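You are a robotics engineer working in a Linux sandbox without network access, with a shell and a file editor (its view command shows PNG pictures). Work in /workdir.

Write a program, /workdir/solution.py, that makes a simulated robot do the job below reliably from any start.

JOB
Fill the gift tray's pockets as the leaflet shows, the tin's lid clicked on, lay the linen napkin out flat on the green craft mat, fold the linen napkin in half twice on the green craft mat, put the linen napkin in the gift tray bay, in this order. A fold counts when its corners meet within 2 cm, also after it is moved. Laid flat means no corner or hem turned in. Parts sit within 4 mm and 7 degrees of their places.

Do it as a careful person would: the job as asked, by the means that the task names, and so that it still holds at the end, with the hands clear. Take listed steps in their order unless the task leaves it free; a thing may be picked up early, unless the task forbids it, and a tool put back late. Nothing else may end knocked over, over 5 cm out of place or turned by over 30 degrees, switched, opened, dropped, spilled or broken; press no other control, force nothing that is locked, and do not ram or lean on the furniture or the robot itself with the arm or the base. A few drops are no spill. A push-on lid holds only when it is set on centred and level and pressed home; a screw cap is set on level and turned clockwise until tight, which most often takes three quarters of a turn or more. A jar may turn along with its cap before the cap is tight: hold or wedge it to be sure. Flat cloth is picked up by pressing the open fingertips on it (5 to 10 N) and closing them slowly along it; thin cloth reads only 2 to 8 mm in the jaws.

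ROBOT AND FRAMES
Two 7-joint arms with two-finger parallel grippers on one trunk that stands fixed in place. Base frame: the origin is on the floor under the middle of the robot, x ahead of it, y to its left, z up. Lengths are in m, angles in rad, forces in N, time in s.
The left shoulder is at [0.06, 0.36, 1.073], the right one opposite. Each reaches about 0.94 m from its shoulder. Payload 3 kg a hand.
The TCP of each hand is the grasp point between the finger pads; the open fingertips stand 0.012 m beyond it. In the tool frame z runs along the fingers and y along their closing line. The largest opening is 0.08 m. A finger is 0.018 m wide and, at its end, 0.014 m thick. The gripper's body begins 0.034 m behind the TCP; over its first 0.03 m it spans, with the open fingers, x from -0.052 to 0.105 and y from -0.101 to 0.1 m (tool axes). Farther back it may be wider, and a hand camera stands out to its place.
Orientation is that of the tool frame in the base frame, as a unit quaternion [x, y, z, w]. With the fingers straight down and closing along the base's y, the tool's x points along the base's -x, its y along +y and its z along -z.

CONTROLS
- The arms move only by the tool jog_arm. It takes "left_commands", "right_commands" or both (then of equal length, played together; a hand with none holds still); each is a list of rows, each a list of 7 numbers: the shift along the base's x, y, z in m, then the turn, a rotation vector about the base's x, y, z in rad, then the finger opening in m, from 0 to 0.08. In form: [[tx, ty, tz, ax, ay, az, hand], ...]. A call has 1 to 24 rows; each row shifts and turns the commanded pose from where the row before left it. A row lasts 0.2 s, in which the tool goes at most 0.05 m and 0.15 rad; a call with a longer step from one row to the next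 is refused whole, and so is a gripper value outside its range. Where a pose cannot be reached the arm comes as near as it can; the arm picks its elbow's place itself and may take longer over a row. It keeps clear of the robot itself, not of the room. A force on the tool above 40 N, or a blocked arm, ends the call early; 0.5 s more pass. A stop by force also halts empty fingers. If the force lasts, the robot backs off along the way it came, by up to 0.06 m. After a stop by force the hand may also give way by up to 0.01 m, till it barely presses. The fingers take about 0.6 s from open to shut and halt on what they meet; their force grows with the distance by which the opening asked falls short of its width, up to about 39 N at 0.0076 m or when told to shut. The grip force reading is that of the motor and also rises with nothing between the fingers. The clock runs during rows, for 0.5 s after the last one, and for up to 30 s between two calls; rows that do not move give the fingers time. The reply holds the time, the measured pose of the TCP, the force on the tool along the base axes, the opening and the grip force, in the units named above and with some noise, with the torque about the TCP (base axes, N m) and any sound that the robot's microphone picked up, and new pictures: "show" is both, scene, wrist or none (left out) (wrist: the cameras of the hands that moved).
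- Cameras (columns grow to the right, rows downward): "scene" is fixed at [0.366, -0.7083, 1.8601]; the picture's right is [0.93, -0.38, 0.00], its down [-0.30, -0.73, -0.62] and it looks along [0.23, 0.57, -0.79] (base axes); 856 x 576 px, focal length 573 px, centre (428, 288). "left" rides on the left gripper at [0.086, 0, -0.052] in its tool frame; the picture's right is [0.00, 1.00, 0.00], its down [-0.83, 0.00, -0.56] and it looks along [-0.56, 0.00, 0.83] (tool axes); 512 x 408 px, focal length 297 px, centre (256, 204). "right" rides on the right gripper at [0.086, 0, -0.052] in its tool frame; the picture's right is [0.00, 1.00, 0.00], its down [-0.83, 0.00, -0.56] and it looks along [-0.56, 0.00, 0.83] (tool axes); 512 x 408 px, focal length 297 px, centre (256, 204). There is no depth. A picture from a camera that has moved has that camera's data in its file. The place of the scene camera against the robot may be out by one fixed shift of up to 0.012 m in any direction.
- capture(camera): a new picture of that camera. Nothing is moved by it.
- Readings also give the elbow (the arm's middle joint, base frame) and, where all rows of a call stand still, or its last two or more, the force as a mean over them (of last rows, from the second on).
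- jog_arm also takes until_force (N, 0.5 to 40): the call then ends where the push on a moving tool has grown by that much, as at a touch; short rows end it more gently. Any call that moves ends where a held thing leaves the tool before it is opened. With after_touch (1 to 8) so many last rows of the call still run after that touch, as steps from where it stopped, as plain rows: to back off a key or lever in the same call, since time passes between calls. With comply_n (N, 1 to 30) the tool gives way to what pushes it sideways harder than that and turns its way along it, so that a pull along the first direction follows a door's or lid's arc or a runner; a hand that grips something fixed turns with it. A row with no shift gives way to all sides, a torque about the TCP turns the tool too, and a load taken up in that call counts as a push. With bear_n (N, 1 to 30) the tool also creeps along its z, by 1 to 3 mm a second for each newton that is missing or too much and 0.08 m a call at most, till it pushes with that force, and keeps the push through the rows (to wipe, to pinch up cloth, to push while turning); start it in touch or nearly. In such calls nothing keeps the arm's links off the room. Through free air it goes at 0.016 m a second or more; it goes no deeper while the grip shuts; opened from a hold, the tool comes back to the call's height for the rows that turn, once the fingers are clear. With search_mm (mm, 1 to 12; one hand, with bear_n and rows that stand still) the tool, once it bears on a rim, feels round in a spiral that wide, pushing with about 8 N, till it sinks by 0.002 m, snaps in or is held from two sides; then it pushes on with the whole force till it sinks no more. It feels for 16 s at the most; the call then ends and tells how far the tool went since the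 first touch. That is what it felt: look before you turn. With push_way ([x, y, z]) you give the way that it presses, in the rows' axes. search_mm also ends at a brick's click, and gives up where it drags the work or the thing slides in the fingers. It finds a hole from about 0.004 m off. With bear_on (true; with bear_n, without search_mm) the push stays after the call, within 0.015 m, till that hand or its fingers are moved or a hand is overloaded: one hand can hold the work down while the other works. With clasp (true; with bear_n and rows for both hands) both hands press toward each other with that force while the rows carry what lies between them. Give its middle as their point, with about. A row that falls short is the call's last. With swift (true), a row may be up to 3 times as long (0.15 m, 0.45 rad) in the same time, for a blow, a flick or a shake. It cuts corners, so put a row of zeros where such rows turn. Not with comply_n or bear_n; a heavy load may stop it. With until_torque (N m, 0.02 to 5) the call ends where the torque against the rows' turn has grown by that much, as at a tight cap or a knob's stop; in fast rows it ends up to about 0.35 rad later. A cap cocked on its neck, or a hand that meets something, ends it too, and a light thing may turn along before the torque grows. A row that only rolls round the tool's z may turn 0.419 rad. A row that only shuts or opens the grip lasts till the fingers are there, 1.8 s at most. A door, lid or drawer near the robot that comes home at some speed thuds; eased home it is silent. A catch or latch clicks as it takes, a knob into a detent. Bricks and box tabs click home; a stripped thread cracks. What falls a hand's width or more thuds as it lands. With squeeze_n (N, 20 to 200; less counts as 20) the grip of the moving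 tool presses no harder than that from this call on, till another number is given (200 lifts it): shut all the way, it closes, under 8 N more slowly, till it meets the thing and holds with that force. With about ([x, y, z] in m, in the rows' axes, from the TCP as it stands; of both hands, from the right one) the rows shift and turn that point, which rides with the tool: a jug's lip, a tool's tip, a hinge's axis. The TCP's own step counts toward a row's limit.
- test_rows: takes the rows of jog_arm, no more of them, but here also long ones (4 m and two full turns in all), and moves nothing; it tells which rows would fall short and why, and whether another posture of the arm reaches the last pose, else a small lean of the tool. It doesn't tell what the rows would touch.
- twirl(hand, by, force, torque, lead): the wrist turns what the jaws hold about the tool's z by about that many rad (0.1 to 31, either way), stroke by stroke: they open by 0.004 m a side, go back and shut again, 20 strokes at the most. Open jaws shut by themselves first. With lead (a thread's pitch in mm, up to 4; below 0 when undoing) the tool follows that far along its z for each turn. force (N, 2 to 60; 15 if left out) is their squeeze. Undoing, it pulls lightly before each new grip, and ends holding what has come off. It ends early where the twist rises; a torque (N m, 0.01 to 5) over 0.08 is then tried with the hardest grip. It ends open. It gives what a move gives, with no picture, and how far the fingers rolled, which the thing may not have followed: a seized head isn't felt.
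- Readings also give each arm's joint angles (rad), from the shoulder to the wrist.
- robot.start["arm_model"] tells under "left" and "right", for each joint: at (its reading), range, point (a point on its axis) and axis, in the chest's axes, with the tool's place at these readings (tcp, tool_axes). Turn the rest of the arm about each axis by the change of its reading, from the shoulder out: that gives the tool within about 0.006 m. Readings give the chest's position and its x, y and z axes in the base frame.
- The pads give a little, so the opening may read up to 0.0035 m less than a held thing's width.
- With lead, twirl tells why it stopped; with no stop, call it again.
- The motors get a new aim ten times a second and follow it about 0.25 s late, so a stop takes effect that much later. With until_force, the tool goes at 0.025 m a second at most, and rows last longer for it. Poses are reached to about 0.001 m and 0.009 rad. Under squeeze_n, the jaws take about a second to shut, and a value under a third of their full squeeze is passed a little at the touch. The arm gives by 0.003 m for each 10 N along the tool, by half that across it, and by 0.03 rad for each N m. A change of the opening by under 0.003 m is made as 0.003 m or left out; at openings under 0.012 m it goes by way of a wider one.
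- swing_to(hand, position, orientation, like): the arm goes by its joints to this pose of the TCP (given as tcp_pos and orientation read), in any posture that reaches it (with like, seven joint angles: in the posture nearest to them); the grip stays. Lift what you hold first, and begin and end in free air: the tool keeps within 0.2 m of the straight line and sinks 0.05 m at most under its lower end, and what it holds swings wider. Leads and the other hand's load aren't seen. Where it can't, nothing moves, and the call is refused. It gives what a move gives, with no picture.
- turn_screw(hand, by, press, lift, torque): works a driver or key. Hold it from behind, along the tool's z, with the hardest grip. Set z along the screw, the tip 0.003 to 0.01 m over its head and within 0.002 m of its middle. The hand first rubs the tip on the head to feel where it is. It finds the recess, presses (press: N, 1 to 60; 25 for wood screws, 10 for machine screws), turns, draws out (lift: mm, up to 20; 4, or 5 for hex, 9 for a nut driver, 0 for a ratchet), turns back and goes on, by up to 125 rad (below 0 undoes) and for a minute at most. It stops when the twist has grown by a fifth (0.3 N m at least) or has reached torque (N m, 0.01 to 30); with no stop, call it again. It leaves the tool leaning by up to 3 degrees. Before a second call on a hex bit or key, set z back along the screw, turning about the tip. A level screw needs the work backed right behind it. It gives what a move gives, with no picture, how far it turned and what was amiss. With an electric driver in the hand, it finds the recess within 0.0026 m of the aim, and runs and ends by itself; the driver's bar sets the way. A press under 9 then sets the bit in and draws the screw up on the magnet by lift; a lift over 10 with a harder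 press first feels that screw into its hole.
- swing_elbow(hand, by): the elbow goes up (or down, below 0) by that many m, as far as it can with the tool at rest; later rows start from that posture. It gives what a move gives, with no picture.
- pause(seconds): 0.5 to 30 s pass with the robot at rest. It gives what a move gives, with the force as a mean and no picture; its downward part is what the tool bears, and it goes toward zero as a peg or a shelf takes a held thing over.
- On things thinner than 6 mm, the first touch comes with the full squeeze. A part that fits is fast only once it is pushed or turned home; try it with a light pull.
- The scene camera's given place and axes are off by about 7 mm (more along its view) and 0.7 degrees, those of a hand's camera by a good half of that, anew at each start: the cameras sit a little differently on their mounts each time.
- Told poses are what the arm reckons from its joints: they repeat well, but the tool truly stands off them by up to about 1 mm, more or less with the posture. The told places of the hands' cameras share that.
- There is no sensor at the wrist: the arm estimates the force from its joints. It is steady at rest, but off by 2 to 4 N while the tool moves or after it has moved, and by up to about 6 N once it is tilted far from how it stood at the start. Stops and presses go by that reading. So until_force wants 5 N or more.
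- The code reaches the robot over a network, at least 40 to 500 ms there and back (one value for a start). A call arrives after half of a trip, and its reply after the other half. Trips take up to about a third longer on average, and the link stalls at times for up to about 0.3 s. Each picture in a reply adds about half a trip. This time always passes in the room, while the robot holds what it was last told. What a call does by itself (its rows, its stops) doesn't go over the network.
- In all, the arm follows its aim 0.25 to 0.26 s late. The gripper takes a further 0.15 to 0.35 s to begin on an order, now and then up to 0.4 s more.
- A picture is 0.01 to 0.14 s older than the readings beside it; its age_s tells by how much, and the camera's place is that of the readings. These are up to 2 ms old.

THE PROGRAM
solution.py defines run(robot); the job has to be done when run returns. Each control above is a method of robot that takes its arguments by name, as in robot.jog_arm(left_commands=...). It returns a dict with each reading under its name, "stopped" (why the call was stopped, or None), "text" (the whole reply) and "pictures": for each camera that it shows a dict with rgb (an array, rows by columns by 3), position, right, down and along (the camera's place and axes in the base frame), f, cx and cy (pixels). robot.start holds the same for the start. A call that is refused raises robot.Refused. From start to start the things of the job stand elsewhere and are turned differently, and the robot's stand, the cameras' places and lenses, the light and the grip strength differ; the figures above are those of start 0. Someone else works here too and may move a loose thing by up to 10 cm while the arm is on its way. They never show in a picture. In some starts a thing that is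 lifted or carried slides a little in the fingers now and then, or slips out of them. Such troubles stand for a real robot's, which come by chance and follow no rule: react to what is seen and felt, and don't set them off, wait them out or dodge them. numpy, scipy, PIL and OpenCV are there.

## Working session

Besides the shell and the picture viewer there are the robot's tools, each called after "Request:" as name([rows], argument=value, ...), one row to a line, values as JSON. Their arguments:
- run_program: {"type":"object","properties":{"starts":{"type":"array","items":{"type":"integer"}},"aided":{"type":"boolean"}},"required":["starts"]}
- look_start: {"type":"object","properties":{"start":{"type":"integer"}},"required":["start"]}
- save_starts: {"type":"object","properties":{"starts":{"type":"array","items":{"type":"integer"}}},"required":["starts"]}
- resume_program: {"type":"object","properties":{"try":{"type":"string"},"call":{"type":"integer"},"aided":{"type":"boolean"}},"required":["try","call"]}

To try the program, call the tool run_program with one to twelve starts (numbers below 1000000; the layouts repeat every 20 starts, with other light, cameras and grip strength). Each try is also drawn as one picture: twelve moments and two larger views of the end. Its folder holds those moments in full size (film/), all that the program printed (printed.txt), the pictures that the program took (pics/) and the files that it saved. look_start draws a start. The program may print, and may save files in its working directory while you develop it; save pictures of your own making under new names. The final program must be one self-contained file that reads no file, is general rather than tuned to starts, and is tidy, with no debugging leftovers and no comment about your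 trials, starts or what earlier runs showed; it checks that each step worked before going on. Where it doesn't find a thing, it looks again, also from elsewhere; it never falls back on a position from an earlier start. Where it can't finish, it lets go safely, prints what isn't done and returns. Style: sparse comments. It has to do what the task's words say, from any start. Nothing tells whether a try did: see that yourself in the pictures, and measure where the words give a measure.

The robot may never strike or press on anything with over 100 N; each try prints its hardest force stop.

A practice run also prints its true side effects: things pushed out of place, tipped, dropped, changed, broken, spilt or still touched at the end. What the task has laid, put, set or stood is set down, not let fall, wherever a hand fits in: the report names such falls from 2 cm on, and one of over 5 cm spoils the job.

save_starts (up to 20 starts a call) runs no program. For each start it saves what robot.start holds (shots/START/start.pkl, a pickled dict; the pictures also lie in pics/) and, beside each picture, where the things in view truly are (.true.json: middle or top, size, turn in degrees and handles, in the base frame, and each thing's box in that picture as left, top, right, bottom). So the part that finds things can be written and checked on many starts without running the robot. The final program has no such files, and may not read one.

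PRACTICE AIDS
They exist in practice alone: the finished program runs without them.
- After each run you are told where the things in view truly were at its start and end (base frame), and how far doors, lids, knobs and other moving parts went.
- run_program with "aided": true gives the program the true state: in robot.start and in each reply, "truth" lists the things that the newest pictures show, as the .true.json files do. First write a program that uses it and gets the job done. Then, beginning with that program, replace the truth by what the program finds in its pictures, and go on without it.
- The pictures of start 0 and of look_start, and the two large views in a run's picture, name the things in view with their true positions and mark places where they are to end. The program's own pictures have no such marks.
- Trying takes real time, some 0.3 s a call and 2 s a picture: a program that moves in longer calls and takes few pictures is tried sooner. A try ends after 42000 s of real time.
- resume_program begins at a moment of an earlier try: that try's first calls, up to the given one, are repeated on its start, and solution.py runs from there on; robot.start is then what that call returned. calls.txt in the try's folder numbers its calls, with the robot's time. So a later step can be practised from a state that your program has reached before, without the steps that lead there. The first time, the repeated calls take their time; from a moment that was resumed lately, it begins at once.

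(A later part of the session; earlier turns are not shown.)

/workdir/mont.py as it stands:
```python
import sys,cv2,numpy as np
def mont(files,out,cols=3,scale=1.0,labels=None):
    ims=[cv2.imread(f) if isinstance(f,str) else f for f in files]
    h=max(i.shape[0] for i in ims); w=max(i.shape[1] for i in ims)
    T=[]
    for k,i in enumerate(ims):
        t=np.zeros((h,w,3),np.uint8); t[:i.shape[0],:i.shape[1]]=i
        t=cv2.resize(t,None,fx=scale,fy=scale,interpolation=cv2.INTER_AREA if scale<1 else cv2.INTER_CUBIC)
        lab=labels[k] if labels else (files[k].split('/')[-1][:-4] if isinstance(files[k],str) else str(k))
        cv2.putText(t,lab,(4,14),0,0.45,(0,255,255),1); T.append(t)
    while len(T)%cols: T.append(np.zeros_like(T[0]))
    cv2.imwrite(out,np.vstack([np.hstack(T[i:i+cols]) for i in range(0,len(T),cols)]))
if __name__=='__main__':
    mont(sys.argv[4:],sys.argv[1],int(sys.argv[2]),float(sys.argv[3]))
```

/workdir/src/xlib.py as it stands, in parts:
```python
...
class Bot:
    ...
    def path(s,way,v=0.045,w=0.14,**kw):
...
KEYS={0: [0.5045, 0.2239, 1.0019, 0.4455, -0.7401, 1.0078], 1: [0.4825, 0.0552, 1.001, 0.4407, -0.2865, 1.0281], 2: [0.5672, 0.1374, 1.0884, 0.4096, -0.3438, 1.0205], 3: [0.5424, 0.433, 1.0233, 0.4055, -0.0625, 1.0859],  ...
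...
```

View /workdir/v/a.png

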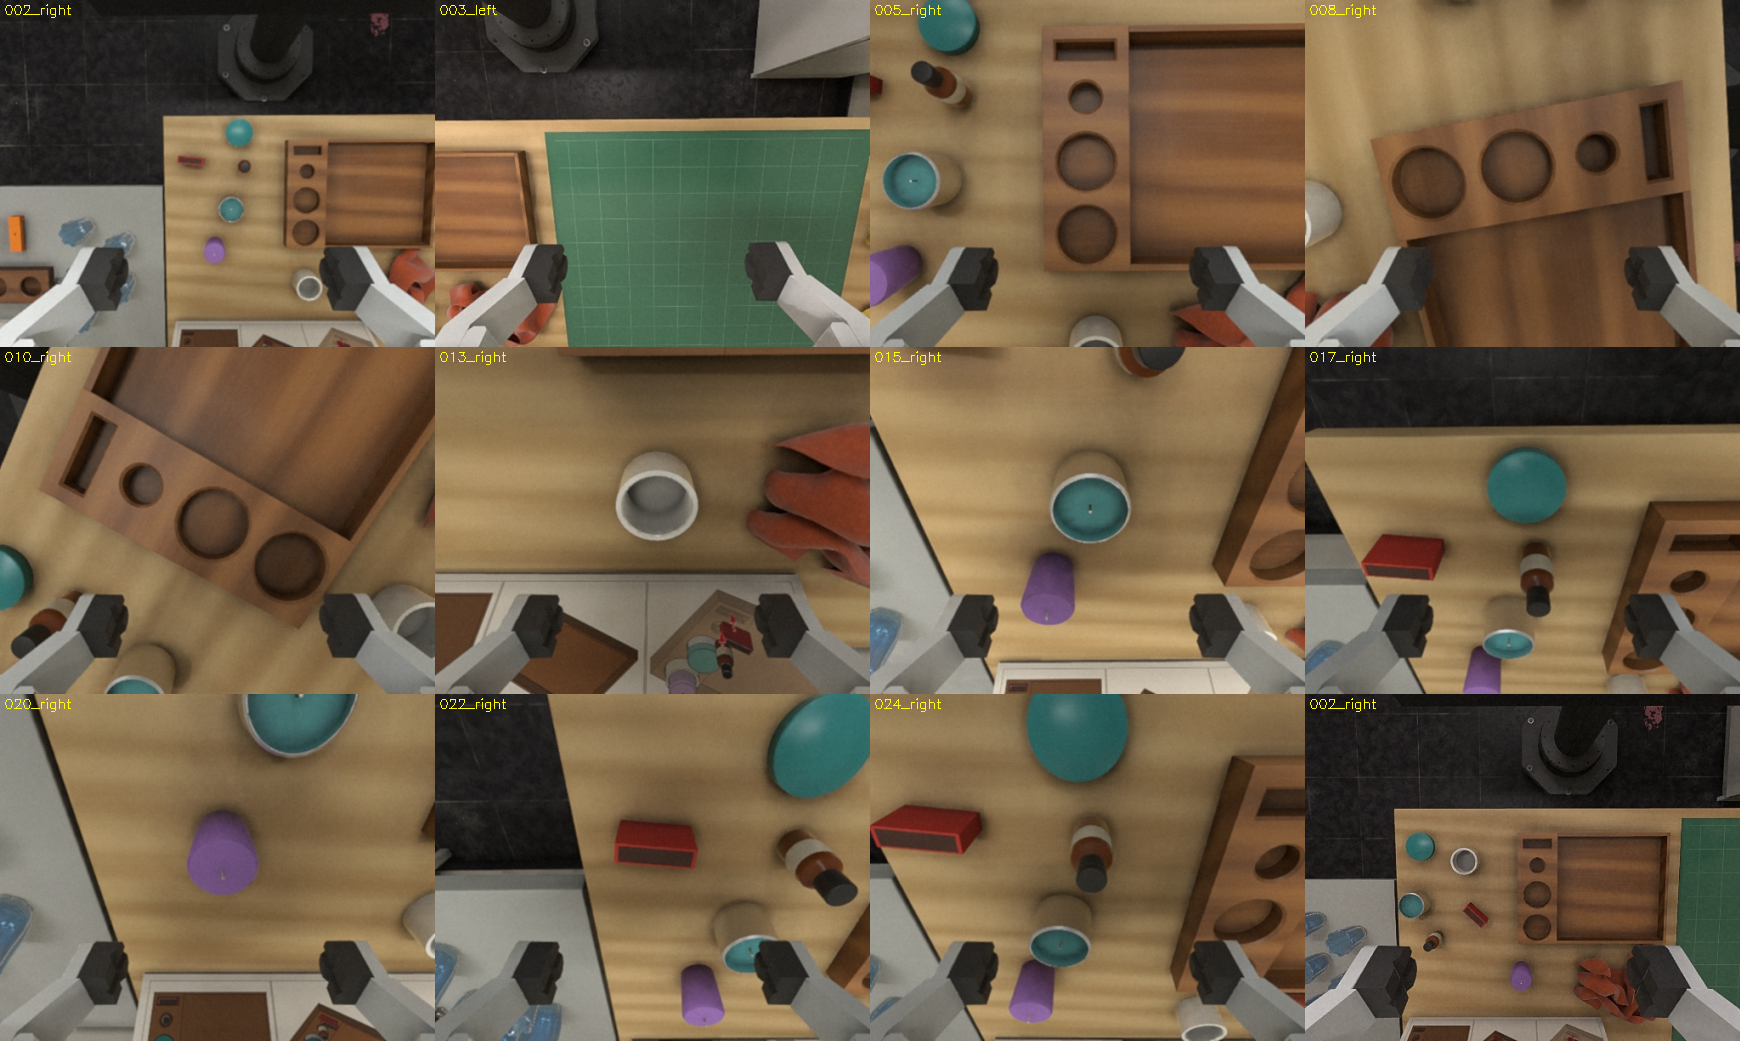

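```bash
cd /workdir; df -h . | tail -1; cat > src/core.py <<'EOF'
"""Packs the gift tray, then lays out, folds and stows the napkin."""
import itertools

import cv2
import numpy as np
from scipy import ndimage
from scipy.optimize import least_squares
from scipy.spatial.transform import Rotation as Rot

HANDS = ("left", "right")
BENCH = 0.74
TIPS = 0.012
OPEN = 0.08
DOWN = Rot.from_quat([0, 1, 0, 0])
UP = np.array([0.0, 0.0, 1.0])
CAMERA_AT = np.array([0.086, 0.0, -0.052])
SHOULDER = {"left": np.array([0.06, 0.36, 1.073]), "right": np.array([0.06, -0.36, 1.073])}
norm = np.linalg.norm


class Trouble(Exception):
    """A step did not work."""


# ---------------------------------------------------------------- geometry

def unit(v):
    v = np.asarray(v, float)
    return v / max(norm(v), 1e-12)


def heading(angle):
    return np.array([np.cos(angle), np.sin(angle)])


def bearing(v):
    return float(np.arctan2(v[1], v[0]))


def across(v):
    return np.array([-v[1], v[0]])


def wrap(angle, period=2 * np.pi):
    return (angle + period / 2) % period - period / 2


def at(xy, z):
    return np.array([xy[0], xy[1], z], float)


def upright(yaw=0.0, lean=0.0):
    """Fingers down, the camera behind the heading yaw, fingertips swung ahead by lean."""
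    return Rot.from_euler("z", yaw) * Rot.from_euler("y", -lean) * DOWN


def radial(hand, xy):
    return bearing(np.asarray(xy)[:2] - SHOULDER[hand][:2])


def stretch(hand, pos, rot):
    """Distance from the shoulder to the wrist."""
    z = rot.apply(UP)
    v = np.asarray(pos) - 0.207 * z - SHOULDER[hand]
    axial = v @ z
    return float(np.hypot(axial, norm(v - axial * z) - 0.088))


def wrist_room(hand, xy, yaw):
    """Angle left to the nearer stop of the last joint; yaw is not wrapped."""
    turn = (yaw - radial(hand, xy)) * (1 if hand == "left" else -1)
    return min(2.07 - turn, turn + 3.64)


def reaching(hand, pos, yaw):
    """The most upright orientation with this yaw that the arm reaches comfortably."""
    side = at(across(heading(radial(hand, pos))), 0.0)
    for lean in sorted(np.radians(np.arange(-30, 76, 2)), key=abs):
        rot = Rot.from_rotvec(-lean * side) * upright(yaw)
        if 0.27 <= stretch(hand, pos, rot) <= 0.69:
            return rot
    leans = np.radians(np.arange(0, 76, 2))
    return min((Rot.from_rotvec(-a * side) * upright(yaw) for a in leans), key=lambda r: stretch(hand, pos, r))


class View:
    """A picture with the pose of its camera."""

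    def __init__(self, picture, mount=None):
        self.rgb = np.asarray(picture["rgb"])
        self.told = np.array(picture["position"], float), Rot.from_matrix(
            np.array([picture["right"], picture["down"], picture["along"]], float).T).as_matrix()
        self.f, self.centre = picture["f"], np.array([picture["cx"], picture["cy"]]) - 0.5
        self.size = self.rgb.shape[1::-1]
        self.correct(np.zeros(6) if mount is None else mount)

    def correct(self, mount):
        pos, axes = self.told
        self.pos = pos + axes @ mount[:3]
        self.axes = axes @ Rot.from_rotvec(mount[3:]).as_matrix()

    def project(self, points):
        q = (np.asarray(points, float) - self.pos) @ self.axes
        return q[..., :2] / np.maximum(q[..., 2:], 1e-4) * self.f + self.centre

    def ray(self, pixels):
        q = (np.asarray(pixels, float) - self.centre) / self.f
        return np.concatenate([q, np.ones_like(q[..., :1])], -1) @ self.axes.T

    def on_plane(self, pixels, z):
        d = self.ray(pixels)
        return self.pos + d * (z - self.pos[2]) / np.minimum(d[..., 2:], -1e-6)

    def sample(self, image, pixels):
        p = np.asarray(pixels, np.float32)
        grid = p.reshape(-1, p.shape[-2], 2)
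        out = cv2.remap(image, grid[..., 0], grid[..., 1], cv2.INTER_LINEAR, borderValue=0)
        return out.reshape(p.shape[:-1] + image.shape[2:])


class Chart:
    """A level raster over the bench: columns run along x, rows along y."""

    def __init__(self, middle, half, step):
        self.step = step
        self.origin = np.asarray(middle, float)[:2] - half
        n = np.round(2 * np.broadcast_to(half, 2) / step).astype(int) + 1
        self.xy = self.origin + step * np.stack(np.meshgrid(np.arange(n[0]), np.arange(n[1])), -1)

    def draw(self, view, image, z):
        points = np.concatenate([self.xy, np.full(self.xy.shape[:2] + (1,), z)], -1)
        return view.sample(image, view.project(points))

    def world(self, cells):
        return self.origin + self.step * np.asarray(cells, float)

    def cell(self, xy):
        return (np.asarray(xy, float) - self.origin) / self.step


# ---------------------------------------------------------------- the robot

class Rig:
    """Both arms, moved through absolute poses."""

    def __init__(self, robot):
        self.robot = robot
        self.state = dict(robot.start)
        self.grip = {h: OPEN for h in HANDS}
        self.mount = {h: np.zeros(6) for h in HANDS}
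        self.heard = ""
        dbg_init(self)  #DBG

    def call(self, control, **arguments):
        reply = getattr(self.robot, control)(**arguments)
        self.state.update(reply)
        self.heard += "".join(line for line in reply["text"].lower().splitlines() if "sound" in line or "heard" in line)
        dbg_call(self, control, arguments, reply)  #DBG
        return reply

    def pos(self, hand):
        return np.array(self.state[hand + "_tcp_pos"], float)

    def rot(self, hand):
        return Rot.from_quat(self.state[hand + "_orientation"])

    def force(self, hand):
        return np.array(self.state[hand + "_contact_force"], float)

    def width(self, hand):
        return float(self.state[hand + "_grip_width"])

    def joints(self, hand):
        return np.array(self.state[hand + "_joint angles"], float)

    def yaw(self, hand):
        """The hand's yaw, unwrapped the way its last joint stands."""
        y = self.rot(hand).apply([0, 1, 0])
        rough = radial(hand, self.pos(hand)) + self.joints(hand)[6] * (1 if hand == "left" else -1)
        return rough + wrap(bearing(y) - np.pi / 2 - rough)

    def look(self, hand):
        view = View(self.call("capture", camera=hand)["pictures"][hand], self.mount[hand])
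        view.opening = self.width(hand)
        return view

    def play(self, rows, **options):
        """Sends rows in as many calls as needed; returns why they stopped, or None."""
        for first in range(0, len(next(iter(rows.values()))), 24):
            batch = {h + "_commands": [[float(x) for x in row] for row in r[first:first + 24]] for h, r in rows.items()}
            stopped = self.call("jog_arm", **batch, **options)["stopped"]
            if stopped:
                return stopped
        return None

    def travel(self, *stations, pace=0.048, **options):
        """Each station maps hands to (position, orientation, opening); None keeps a value."""
        hands = [h for h in HANDS if any(h in s for s in stations)]
        now = {h: (self.pos(h), self.rot(h)) for h in hands}
        rows = {h: [] for h in hands}
        for station in stations:
            steps = {}
            for h in hands:
                pos, rot, grip = (*station.get(h, ()), None, None, None)[:3]
                pos = now[h][0] if pos is None else np.asarray(pos, float)
                rot = now[h][1] if rot is None else rot
                if grip is not None:
                    self.grip[h] = float(np.clip(grip, 0.0, OPEN))
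                steps[h] = np.r_[pos - now[h][0], (rot * now[h][1].inv()).as_rotvec()]
                now[h] = pos, rot
            need = max(max(norm(s[:3]) / station.get("pace", pace), norm(s[3:]) / 0.145) for s in steps.values())
            n = max(int(np.ceil(need)), station.get("rows", 1))
            for h in hands:
                rows[h] += [np.r_[steps[h] / n, self.grip[h]]] * n
        stopped = self.play(rows, **options)
        if not stopped and max(norm(self.pos(h) - now[h][0]) for h in hands) > 0.012:
            stopped = "fell short"
            log("FELL SHORT", {h: now[h][0] for h in hands}, self.state["text"])  #DBG
        return stopped

    def route(self, hand, pos, yaw, lean=None, grip=None):
        """Stations of a straight move in which the wrist turns the way its joint allows."""
        start, pos, yaw0 = self.pos(hand), np.asarray(pos, float), self.yaw(hand)
        goal = reaching(hand, pos, yaw) if lean is None else upright(yaw, lean)
        tilt0 = (upright(yaw0).inv() * self.rot(hand)).as_rotvec()
        tilt1 = (upright(yaw).inv() * goal).as_rotvec()
        n = int(np.ceil(abs(yaw - yaw0) / 1.4)) or 1
        return [{hand: (start + t * (pos - start),
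                        upright(yaw0 + t * (yaw - yaw0)) * Rot.from_rotvec(tilt0 + t * (tilt1 - tilt0)), grip)}
                for t in np.arange(1, n + 1) / n]

    def go(self, hand, pos=None, rot=None, grip=None, **options):
        return self.travel({hand: (pos, rot, grip)}, **options)


def viewpoint(camera, yaw, lean):
    """Where the TCP is when the hand's camera is at this place."""
    return np.asarray(camera, float) - upright(yaw, lean).apply(CAMERA_AT)
EOF
cat > src/dbg.py <<'EOF'


# ---------------------------------------------------------------- development only
import time, json, traceback
np.set_printoptions(precision=4, suppress=True, linewidth=200)
_T0 = time.time()
_LOG = open('log.txt', 'w')
_PICS = open('pics.jsonl', 'w')
TRUTH = {}
TAG = ['']
def log(*a):
    print(*a, file=_LOG); _LOG.flush()
def tag(s):
    TAG[0] = s; log('##', s)
def _truth(reply):
    for t in reply.get('truth', []) or []:
        TRUTH[t['name']] = t
def dbg_init(rig):
    _truth(rig.robot.start); rig.ncall = 0
    if 'left_tcp_pos' not in rig.state:
        rig.call('pause', seconds=0.5)
    for h in HANDS:
        rig.grip[h] = 0.0 if rig.state[h + '_finger_force'] > 3 else min(OPEN, rig.width(h))
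def dbg_call(rig, control, arguments, reply):
    rig.ncall += 1
    _truth(reply)
    for c, p in (reply.get('pictures') or {}).items():
        n = [t for t in reply.get('truth', []) or [] if t['name'] == 'linen napkin']
        print(json.dumps(dict(call=rig.ncall, cam=c, tag=TAG[0], truth=reply.get('truth'), mount=list(rig.mount.get(c, np.zeros(6))),
              state={k: v for k, v in rig.state.items() if k.startswith(c + '_')})), file=_PICS); _PICS.flush()
        log(f'{rig.ncall} pic {c}', *([n[0]['own_corners'], n[0]['lies_open'], n[0]['top_z']] if n else []))
    if 't' in reply:
        hs = [h for h in HANDS if h + '_commands' in arguments or arguments.get('hand') == h] or HANDS
        opts = {k: v for k, v in arguments.items() if not k.endswith('_commands')}
        extra = [l for l in reply['text'].splitlines() if not l.startswith(('t:', 'left_', 'right_', 'chest', 'left joints allow', 'right joints allow'))]
        log(f"{rig.ncall} t{reply['t']:.1f} w{time.time() - _T0:.0f} {control[:3]}", opts or '',
            *[f"{h[0].upper()} {reply[h + '_tcp_pos']} F{reply[h + '_contact_force']} g{reply[h + '_grip_width']} {reply[h + '_finger_force']}N q{[round(x, 2) for x in reply[h + '_joint angles']]}" for h in hs], *extra)
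def own(rig=None):
    return np.array(TRUTH['linen napkin']['own_corners'])
EOF
grep -n "^KEYS" src/xlib.py | cut -d: -f2- >> src/dbg.py; cat >> src/dbg.py <<'EOF'
def which(robot):
    v = np.array(robot.start['left_tcp_pos'] + robot.start['right_tcp_pos'])
    return min(KEYS, key=lambda k: np.abs(v - KEYS[k]).sum())
EOF
cat > tools.py <<'EOF'
import json,glob,os,sys,pickle,cv2,numpy as np
from mont import mont
np.set_printoptions(precision=4,suppress=True,linewidth=200)
def loadpic(png):
    p=json.load(open(png[:-4]+'.json')); p['rgb']=cv2.imread(png)[:,:,::-1].copy(); p['file']=png; return p
def pics(run):
    files=sorted([f for f in glob.glob(run+'/pics/*.png') if not os.path.basename(f).startswith('000_')],key=lambda f:int(os.path.basename(f).split('_')[0]))
    meta=[json.loads(l) for l in open(run+'/pics.jsonl')] if os.path.exists(run+'/pics.jsonl') else []
    files=files[len(files)-len(meta):] if meta else files
    return [dict(m,file=f) for f,m in zip(files,meta)]
def load(mods):
    g={}
    src=''.join(open(f'/workdir/src/{m}.py').read() for m in mods)
    g.update(log=lambda *a:None,tag=lambda s:None,dump=lambda *a,**k:None)
    exec(compile(src,'src','exec'),g); return g
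def sheet(runs,tags,out,cols=None,scale=0.5,cams=('left','right')):
    F=[];L=[]
    for r in runs:
        for p in pics(r):
            if p['cam'] in cams and (tags is None or any(p['tag']==t or (t.endswith('*') and p['tag'].startswith(t[:-1])) for t in tags)):
                F.append(p['file']);L.append(f"{r.split('start')[-1]} {p['tag']} #{p['call']}{p['cam'][0]}")
    mont(F,out,cols or 6,scale,L)
if __name__=='__main__':
    runs=sorted(sum([glob.glob('runs/'+x) for x in sys.argv[1].split(',')],[]),key=lambda r:(r.split('_')[0],int(''.join(c for c in r.split('start')[-1].split('_')[0] if c.isdigit()) or 0)))
    sheet(runs,None if sys.argv[2]=='all' else sys.argv[2].split(','),'v/a.png',int(sys.argv[3]),float(sys.argv[4]))
EOF
python3 - <<'EOF'
import sys; sys.path.insert(0,'/workdir')
from tools import *
g=load(['core']); globals().update(g)
for p,l in [((0.5045,0.2239,1.0019),0)]:
    print(stretch('left',p,upright(0)), norm(np.array([0.42,0.2484,1.073+0.136])-SHOULDER['left']))
for z in (0.755,0.85,1.0,1.08,1.2):
    out=[]
    for lean in (0,10,20,30,45,60,75):
        r=max(r for r in np.arange(0.3,1,0.002) if stretch('right',(0.06+r,-0.36,z),upright(0,np.radians(lean)))<=0.712)
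        out.append(round(r,3))
    print(z,out)
# colours
import pickle
for s in (0,1,5,9,12,16,19):
    d=pickle.load(open(f'shots/{s}/start.pkl','rb')); print(s,[round(d['pictures'][c]['f']) for c in('left','right')],(d['pictures']['left']['position']-np.array(d['left_tcp_pos'])).round(4),d['pictures']['left']['along'].round(3),d['pictures']['left']['rgb'].shape)
EOF
```

```text
/dev/vda        252G  1.6G   80G   2% /
0.4006236068324214 0.4006876089923421
0.755 [np.float64(0.79), np.float64(0.822), np.float64(0.848), np.float64(0.866), np.float64(0.88), np.float64(0.872), np.float64(0.866)]
0.85 [np.float64(0.798), np.float64(0.832), np.float64(0.862), np.float64(0.886), np.float64(0.906), np.float64(0.906), np.float64(0.886)]
1.0 [np.float64(0.786), np.float64(0.824), np.float64(0.858), np.float64(0.888), np.float64(0.92), np.float64(0.932), np.float64(0.926)]
1.08 [np.float64(0.766), np.float64(0.806), np.float64(0.844), np.float64(0.876), np.float64(0.914), np.float64(0.934), np.float64(0.934)]
1.2 [np.float64(0.716), np.float64(0.76), np.float64(0.802), np.float64(0.84), np.float64(0.888), np.float64(0.918), np.float64(0.928)]
0 [297, 297] [-0.0869 -0.0003  0.0527] [ 0.562  0.    -0.827] (408, 512, 3)
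1 [297, 297] [-0.0861 -0.0008  0.0526] [ 0.563 -0.    -0.826] (408, 512, 3)
5 [297, 297] [-0.0859 -0.0006  0.0527] [ 0.563 -0.001 -0.826] (408, 512, 3)
9 [297, 297] [-0.0866 -0.0007  0.0528] [ 0.563 -0.    -0.826] (408, 512, 3)
12 [297, 297] [-0.0869  0.0001  0.0526] [ 0.562 -0.001 -0.827] (408, 512, 3)
16 [297, 297] [-0.0866  0.0009  0.0528] [ 0.563  0.001 -0.826] (408, 512, 3)
19 [297, 297] [-0.0869  0.0008  0.0526] [ 0.562 -0.    -0.827] (408, 512, 3)
```

```bash
cd /workdir; python3 - <<'EOF'
import sys; sys.path.insert(0,'/workdir')
from tools import *
g=load(['core']); globals().update(g)
def feat(rgb):
    f=np.log(cv2.GaussianBlur(rgb.astype(np.float32),(0,0),1)+4); return np.stack([f[...,0]-f[...,1],f[...,1]-f[...,2],f[...,1]],-1)
for s in range(20):
    d=pickle.load(open(f'shots/{s}/start.pkl','rb'))
    T={t['name']:t for t in json.load(open(f'shots/{s}/pics/000_scene.true.json'))['things']}
    m=np.array(T['green craft mat']['top'])
    for c in('left','right'):
        v=View(d['pictures'][c]); F=feat(v.rgb); out=[]
        for n,p in dict(nap=m+[0.04,-0.355,0.04],bay=m+[-0.15,-0.42,0],top=m+[-0.145,-0.56,0.026],table=m+[-0.26,-0.33,0],mat=m+[-0.1,-0.2,0],fing=None).items():
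            px=v.project(p) if p is not None else np.array([40,375.])
            if p is None or (8<px[0]<500 and 8<px[1]<285):
                x,y=px.astype(int); out.append(f'{n} {np.median(F[y-3:y+4,x-3:x+4].reshape(-1,3),0).round(2)}')
        if c=='left' or s<6: print(s,c[0],*out)
EOF
```

```text
0 l nap [0.79 0.52 4.26] bay [0.42 0.47 4.45] table [0.24 0.43 4.95] mat [-0.28  0.33  4.61] fing [0.09 0.17 4.69]
0 r fing [0.04 0.05 4.79]
1 l nap [0.71 0.43 4.23] mat [-0.42  0.23  4.78] fing [-0.    0.02  5.25]
1 r nap [0.55 0.26 4.28] bay [0.31 0.35 4.36] top [0.29 0.38 4.55] fing [-0.05  0.03  4.82]
2 l nap [0.62 0.28 4.12] fing [-0.03 -0.02  4.96]
2 r nap [0.5  0.16 4.25] bay [0.32 0.35 4.23] top [0.29 0.35 4.34] fing [-0.06 -0.03  4.8 ]
3 l nap [0.73 0.41 4.51] mat [-0.3   0.23  4.84] fing [0.03 0.04 5.03]
3 r nap [0.59 0.28 4.5 ] bay [0.36 0.4  4.33] top [0.36 0.45 4.5 ] table [0.17 0.35 4.94] fing [-0.01  0.02  5.07]
4 l nap [0.76 0.42 4.36] fing [0.05 0.02 5.12]
4 r nap [0.62 0.28 4.51] bay [0.39 0.38 4.44] top [0.38 0.42 4.61] fing [0.03 0.05 4.98]
5 l nap [0.74 0.4  4.23] mat [-0.44  0.2   4.67] fing [0.03 0.05 4.56]
5 r nap [0.6  0.23 4.29] fing [0.04 0.03 4.72]
6 l nap [0.66 0.29 4.21] fing [0.05 0.06 4.86]
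7 l nap [0.72 0.45 4.13] mat [-0.45  0.22  4.56] fing [0.   0.08 4.64]
8 l nap [0.66 0.32 4.23] mat [-0.43  0.16  4.62] fing [-0.03 -0.03  5.02]
9 l nap [0.67 0.32 4.11] fing [0.  0.  4.9]
10 l nap [0.75 0.39 4.07] bay [0.36 0.29 4.32] mat [-0.31  0.2   4.43] fing [ 0.03 -0.01  4.93]
11 l nap [0.74 0.39 4.27] bay [0.37 0.34 4.46] mat [-0.31  0.19  4.66] fing [0.03 0.02 5.03]
12 l nap [0.69 0.39 4.29] fing [0.   0.06 5.01]
13 l nap [0.69 0.33 4.41] fing [-0.03 -0.04  5.13]
14 l nap [0.76 0.46 4.13] fing [0.06 0.1  4.59]
15 l nap [0.69 0.38 4.14] bay [0.3  0.29 4.31] mat [-0.46  0.19  4.52] fing [-0.04 -0.02  4.97]
16 l nap [0.64 0.27 4.39] fing [-0.03 -0.03  5.12]
17 l nap [0.75 0.39 4.24] mat [-0.39  0.19  4.71] fing [ 0.03 -0.01  5.09]
18 l nap [0.73 0.37 4.26] mat [-0.36  0.17  4.7 ] fing [0.04 0.05 4.75]
19 l nap [0.77 0.4  4.12] mat [-0.41  0.2   4.5 ] fing [0.06 0.05 4.57]
```

```bash
cd /workdir; python3 - <<'EOF'
s=open('src/core.py').read()
s=s.replace('''        dbg_init(self)  #DBG
''','''        dbg_init(self)  #DBG
        self.aim = {h: (self.pos(h), self.rot(h)) for h in HANDS}
''')
a=s.index('    def play(self'); b=s.index('    def travel(self')
s=s[:a]+'''    def play(self, rows, **options):
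        """Sends rows in as many calls as needed; returns why they stopped, or None."""
        for first in range(0, len(next(iter(rows.values()))), 24):
            batch = {h: np.array(r[first:first + 24], float) for h, r in rows.items()}
            stopped = self.call("jog_arm", **{h + "_commands": r.tolist() for h, r in batch.items()}, **options)["stopped"]
            for h, r in batch.items():
                pos, rot = self.aim[h]
                for row in r:
                    pos, rot = pos + row[:3], Rot.from_rotvec(row[3:6]) * rot
                self.aim[h] = pos, rot
                if not stopped and (norm(pos - self.pos(h)) > 0.014 or (rot * self.rot(h).inv()).magnitude() > 0.12):
                    stopped = "fell short"
                    log("FELL SHORT", h, pos)  #DBG
            if stopped:
                self.aim.update({h: (self.pos(h), self.rot(h)) for h in rows})
                return stopped
        return None

'''+s[b:]
s=s.replace("now = {h: (self.pos(h), self.rot(h)) for h in hands}","now = dict(self.aim)")
a=s.index('        stopped = self.play(rows, **options)\n        if not stopped and max'); b=s.index('    def route(')
s=s[:a]+"        return self.play(rows, **options)\n\n"+s[b:]
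open('src/core.py','w').write(s)
EOF
cat > src/x3.py <<'EOF'

MAT = 0.742
deg = np.radians
def redness(rgb):
    f = np.log(cv2.GaussianBlur(rgb.astype(np.float32), (0, 0), 0.8) + 4)
    return f[..., 0] - f[..., 1], f[..., 1] - f[..., 2]
def tipdir(view, tip, r=0.045):
    ch = Chart(tip, r, 0.001); a, b = redness(view.rgb)
    m = (ch.draw(view, a, MAT + 0.002) > 0.33) & (norm(ch.xy - tip[:2], axis=-1) < r)
    if m.sum() < 50: return None
    d = (ch.xy[m] - tip[:2]).mean(0); log('tipdir', np.degrees(bearing(d)), 'angle', m.sum() * 1e-6 / (np.pi * r * r) * 360)
    return unit(d)
def best_yaw(rig, hand, xy, yaw, period=np.pi):
    c = [yaw + k * period for k in range(-4, 5)]
    return min(c, key=lambda y: abs(y - radial(hand, xy)) + 10 * (wrist_room(hand, xy, y) < 0.3))
def pinch_pose(hand, xy, yaw, floor):
    for lean in sorted(np.arange(-24, 25, 2), key=abs):
        l = deg(lean); z = floor + TIPS * np.cos(l) + 0.007 * abs(np.sin(l))
        p = at(xy - heading(yaw) * 0.008 * np.sin(l), z)
        if 0.25 < stretch(hand, p, upright(yaw, l)) < 0.70: return p, l
    return at(xy, floor + TIPS), 0.0
def close(rig, hands, g, n=4):
    rows = [[0, 0, 0.0002 * (-1) ** i, 0, 0, 0, max(0.013, g * (1 - (i + 1) / (n + 1)))] for i in range(n)] + [[0, 0, 0.0002 * (-1) ** i, 0, 0, 0, 0] for i in range(4)]
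    for h in hands: rig.grip[h] = 0.0
    if rig.play({h: rows for h in hands}): rig.travel({**{h: () for h in hands}, 'rows': 2})
def pinch(rig, hand, xy, yaw, g, floor=MAT, press=0.001, above=0.06):
    p, lean = pinch_pose(hand, xy, yaw, floor)
    rig.travel(*rig.route(hand, p + UP * above, yaw, lean, g), {hand: (p + UP * 0.012,)}, {hand: (p - UP * press,), 'pace': 0.007})
    close(rig, [hand], g)
def overview(rig, xy, h=0.45, hand='left'):
    yaw = np.clip(radial(hand, xy), -0.5, 0.5) if hand == 'left' else radial(hand, xy)
    lean = deg(-20); cam = at(xy - heading(yaw) * h * 0.17, MAT + h)
    rig.travel(*rig.route(hand, viewpoint(cam, yaw, lean), yaw, lean, OPEN)); return rig.look(hand)
def hold(hand, p, yaw, grip=None):
    return (np.asarray(p), reaching(hand, p, yaw), grip)
def chain(rig, k, V):
    m = np.array(TRUTH['green craft mat']['top'])[:2]; nap = np.array(TRUTH['linen napkin']['centre'])[:2]
    tag('S1')
    P = nap + V['P']
    C = np.array([max(m[0] - 0.19, 0.40), m[1] - 0.22]); C[0] = min(C[0], 0.50)
    out = heading(max(radial('right', C), deg(55)))
    rig.travel(*rig.route('right', at(C - out * 0.3, 0.98), radial('right', C), deg(30)))
    pinch(rig, 'left', P, 0.0, V['gP'], BENCH, above=0.09)
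    top = at(C + out * 0.02, MAT + 0.52)
    rig.travel({'left': hold('left', at(P + [-0.02, 0.03], 1.1), 0)}, {'left': hold('left', top, 0)}, {'rows': 3})
    rig.look('right'); rig.look('left')
    c = own(); iC = c[:, 2].argmin(); h = rig.pos('left')[2] - c[iC, 2]; log('h', h, 'iC', iC)
    tag('S2')
    p0 = at(C - out * 0.02, MAT + h + 0.01); p1 = p0 + at(out * 0.22, -0.19)
    rig.travel({'left': hold('left', p0, 0)}, {'left': hold('left', p1, 0), 'pace': 0.035})
    yaw = radial('right', C)
    rig.travel(*rig.route('right', at(C - out * 0.02, 0.90), yaw, deg(5)))
    v = rig.look('right'); tip = own()[iC]; d = tipdir(v, tip)
    d = out if d is None else d
    yR = best_yaw(rig, 'right', tip, bearing(d)); fR = wrap(yR - bearing(d))
    pinch(rig, 'right', tip[:2] + d * V['in'], yR, V['g']); rig.look('right')
    tag('S3')
    span = h - 0.04
    yr = min(m[1] - 0.27, 0.17); xs = min(m[0] + 0.13, 0.70)
    R0 = at([xs, yr], 1.08); L0 = R0 + [0, span, 0]
    yd = deg(45) + fR
    rig.travel({'right': (rig.pos('right') + UP * 0.08,), 'left': (rig.pos('left') + UP * 0.04,)},
               {'right': hold('right', R0, yd), 'left': hold('left', L0, 0)}, {'rows': 2})
    rig.look('right'); c = own(); iD = c[:, 2].argmin(); h2 = 1.08 - c[iD, 2]; log('h2', h2, 'iD', iD)
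    tag('S4')
    sh = np.array([-0.30, 0, -0.27])
    rig.travel({'right': hold('right', R0 + sh, yd), 'left': hold('left', L0 + sh, 0), 'pace': 0.035})
    rig.go('left', grip=0.04); rig.go('left', rig.pos('left') + [0.0, 0.05, 0.1])
    v = overview(rig, np.array([xs - 0.1, yr + span / 2 + 0.06]), 0.36)
    tip = own()[iD]; d = tipdir(v, tip)
    d = heading(np.pi) if d is None else d
    want = deg(-45)
    yL = min([bearing(d) + j * np.pi for j in range(-3, 4)], key=lambda y: abs(y - radial('left', tip)) + 10 * (wrist_room('left', tip, y) < 0.3))
    fL = wrap(yL - bearing(d))
    pinch(rig, 'left', tip[:2] + d * V['in'], yL, V['g']); rig.look('left')
    tag('S5')
    W = 0.33 - 2 * V['in'] * 0.707 - 0.004
    xn = np.clip(0.66 - 0.3, m[0] - 0.24, m[0] - 0.1); yr = m[1] - 0.26
    yl = want + fL if abs(fL) < 1 else -np.pi + want
    log('flips', fR, fL, yl)
    R0 = at([xn + 0.33, yr], MAT + 0.35); L0 = R0 + [0, W, 0]
    mid = (rig.pos('left') + rig.pos('right')) / 2
    rig.travel({'right': (rig.pos('right') + UP * 0.1,), 'left': (rig.pos('left') + UP * 0.15,)})
    y0 = rig.yaw('left'); n = 3
    pl, pr = rig.pos('left'), rig.pos('right')
    rig.travel(*[{'right': hold('right', pr + t * (R0 - pr), yd), 'left': hold('left', pl + t * (L0 - [0, 0.02, 0] - pl), y0 + t * (yl - y0))} for t in np.arange(1, n + 1) / n],
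               {'left': hold('left', L0, yl), 'pace': 0.01}, {'rows': 3})
    rig.look('left'); rig.look('right')
    tag('S6')
    R1 = at([xn, yr], MAT + 0.018); L1 = R1 + [0, W, 0]
    rig.travel(*[{'right': hold('right', R0 + t * (R1 - R0), yd), 'left': hold('left', L0 + t * (L1 - L0), yl), 'pace': 0.035} for t in (0.33, 0.66, 1)])
    rig.look('left')
    rig.travel({'left': (None, None, 0.045), 'right': (None, None, 0.045), 'rows': 3}, {'left': (L1 + [0, 0, 0.08],), 'right': (R1 + [0, 0, 0.08],)})
    rig.travel(*rig.route('right', [0.38, -0.2, 0.97], 0.3))
    tag('flat'); overview(rig, np.array([xn + 0.15, yr + 0.15]))
    print('corners', own().tolist(), TRUTH['linen napkin']['lies_open'])
VAR = {
 5: dict(P=[-0.05, 0.07], gP=0.06), 12: dict(P=[0, 0], gP=0.06), 7: dict(P=[-0.03, 0.04], gP=0.05), 6: dict(P=[0.0, 0.07], gP=0.05),
 1: dict(P=[-0.075, 0.065], gP=0.04), 2: dict(P=[-0.01, 0.09], gP=0.04), 19: dict(P=[0.02, 0.04], gP=0.06), 9: dict(P=[-0.05, 0.07], gP=0.05),
 14: dict(P=[-0.02, 0.09], gP=0.05), 4: dict(P=[-0.04, 0.05], gP=0.04), 11: dict(P=[-0.05, 0.07], gP=0.06), 16: dict(P=[0.0, 0.07], gP=0.06)}
def run(robot):
    rig = Rig(robot); k = which(robot)
    V = dict(VAR[k]); V['in'] = 0.02 if k % 2 else 0.027; V['g'] = 0.03 if k % 2 else 0.04
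    try: chain(rig, k, V)
    except Exception: log(traceback.format_exc()); print(traceback.format_exc()[-300:])
EOF
cat src/core.py src/dbg.py src/x3.py > solution.py; python3 -c "import ast;ast.parse(open('solution.py').read())"
```

```text
(no output)
```

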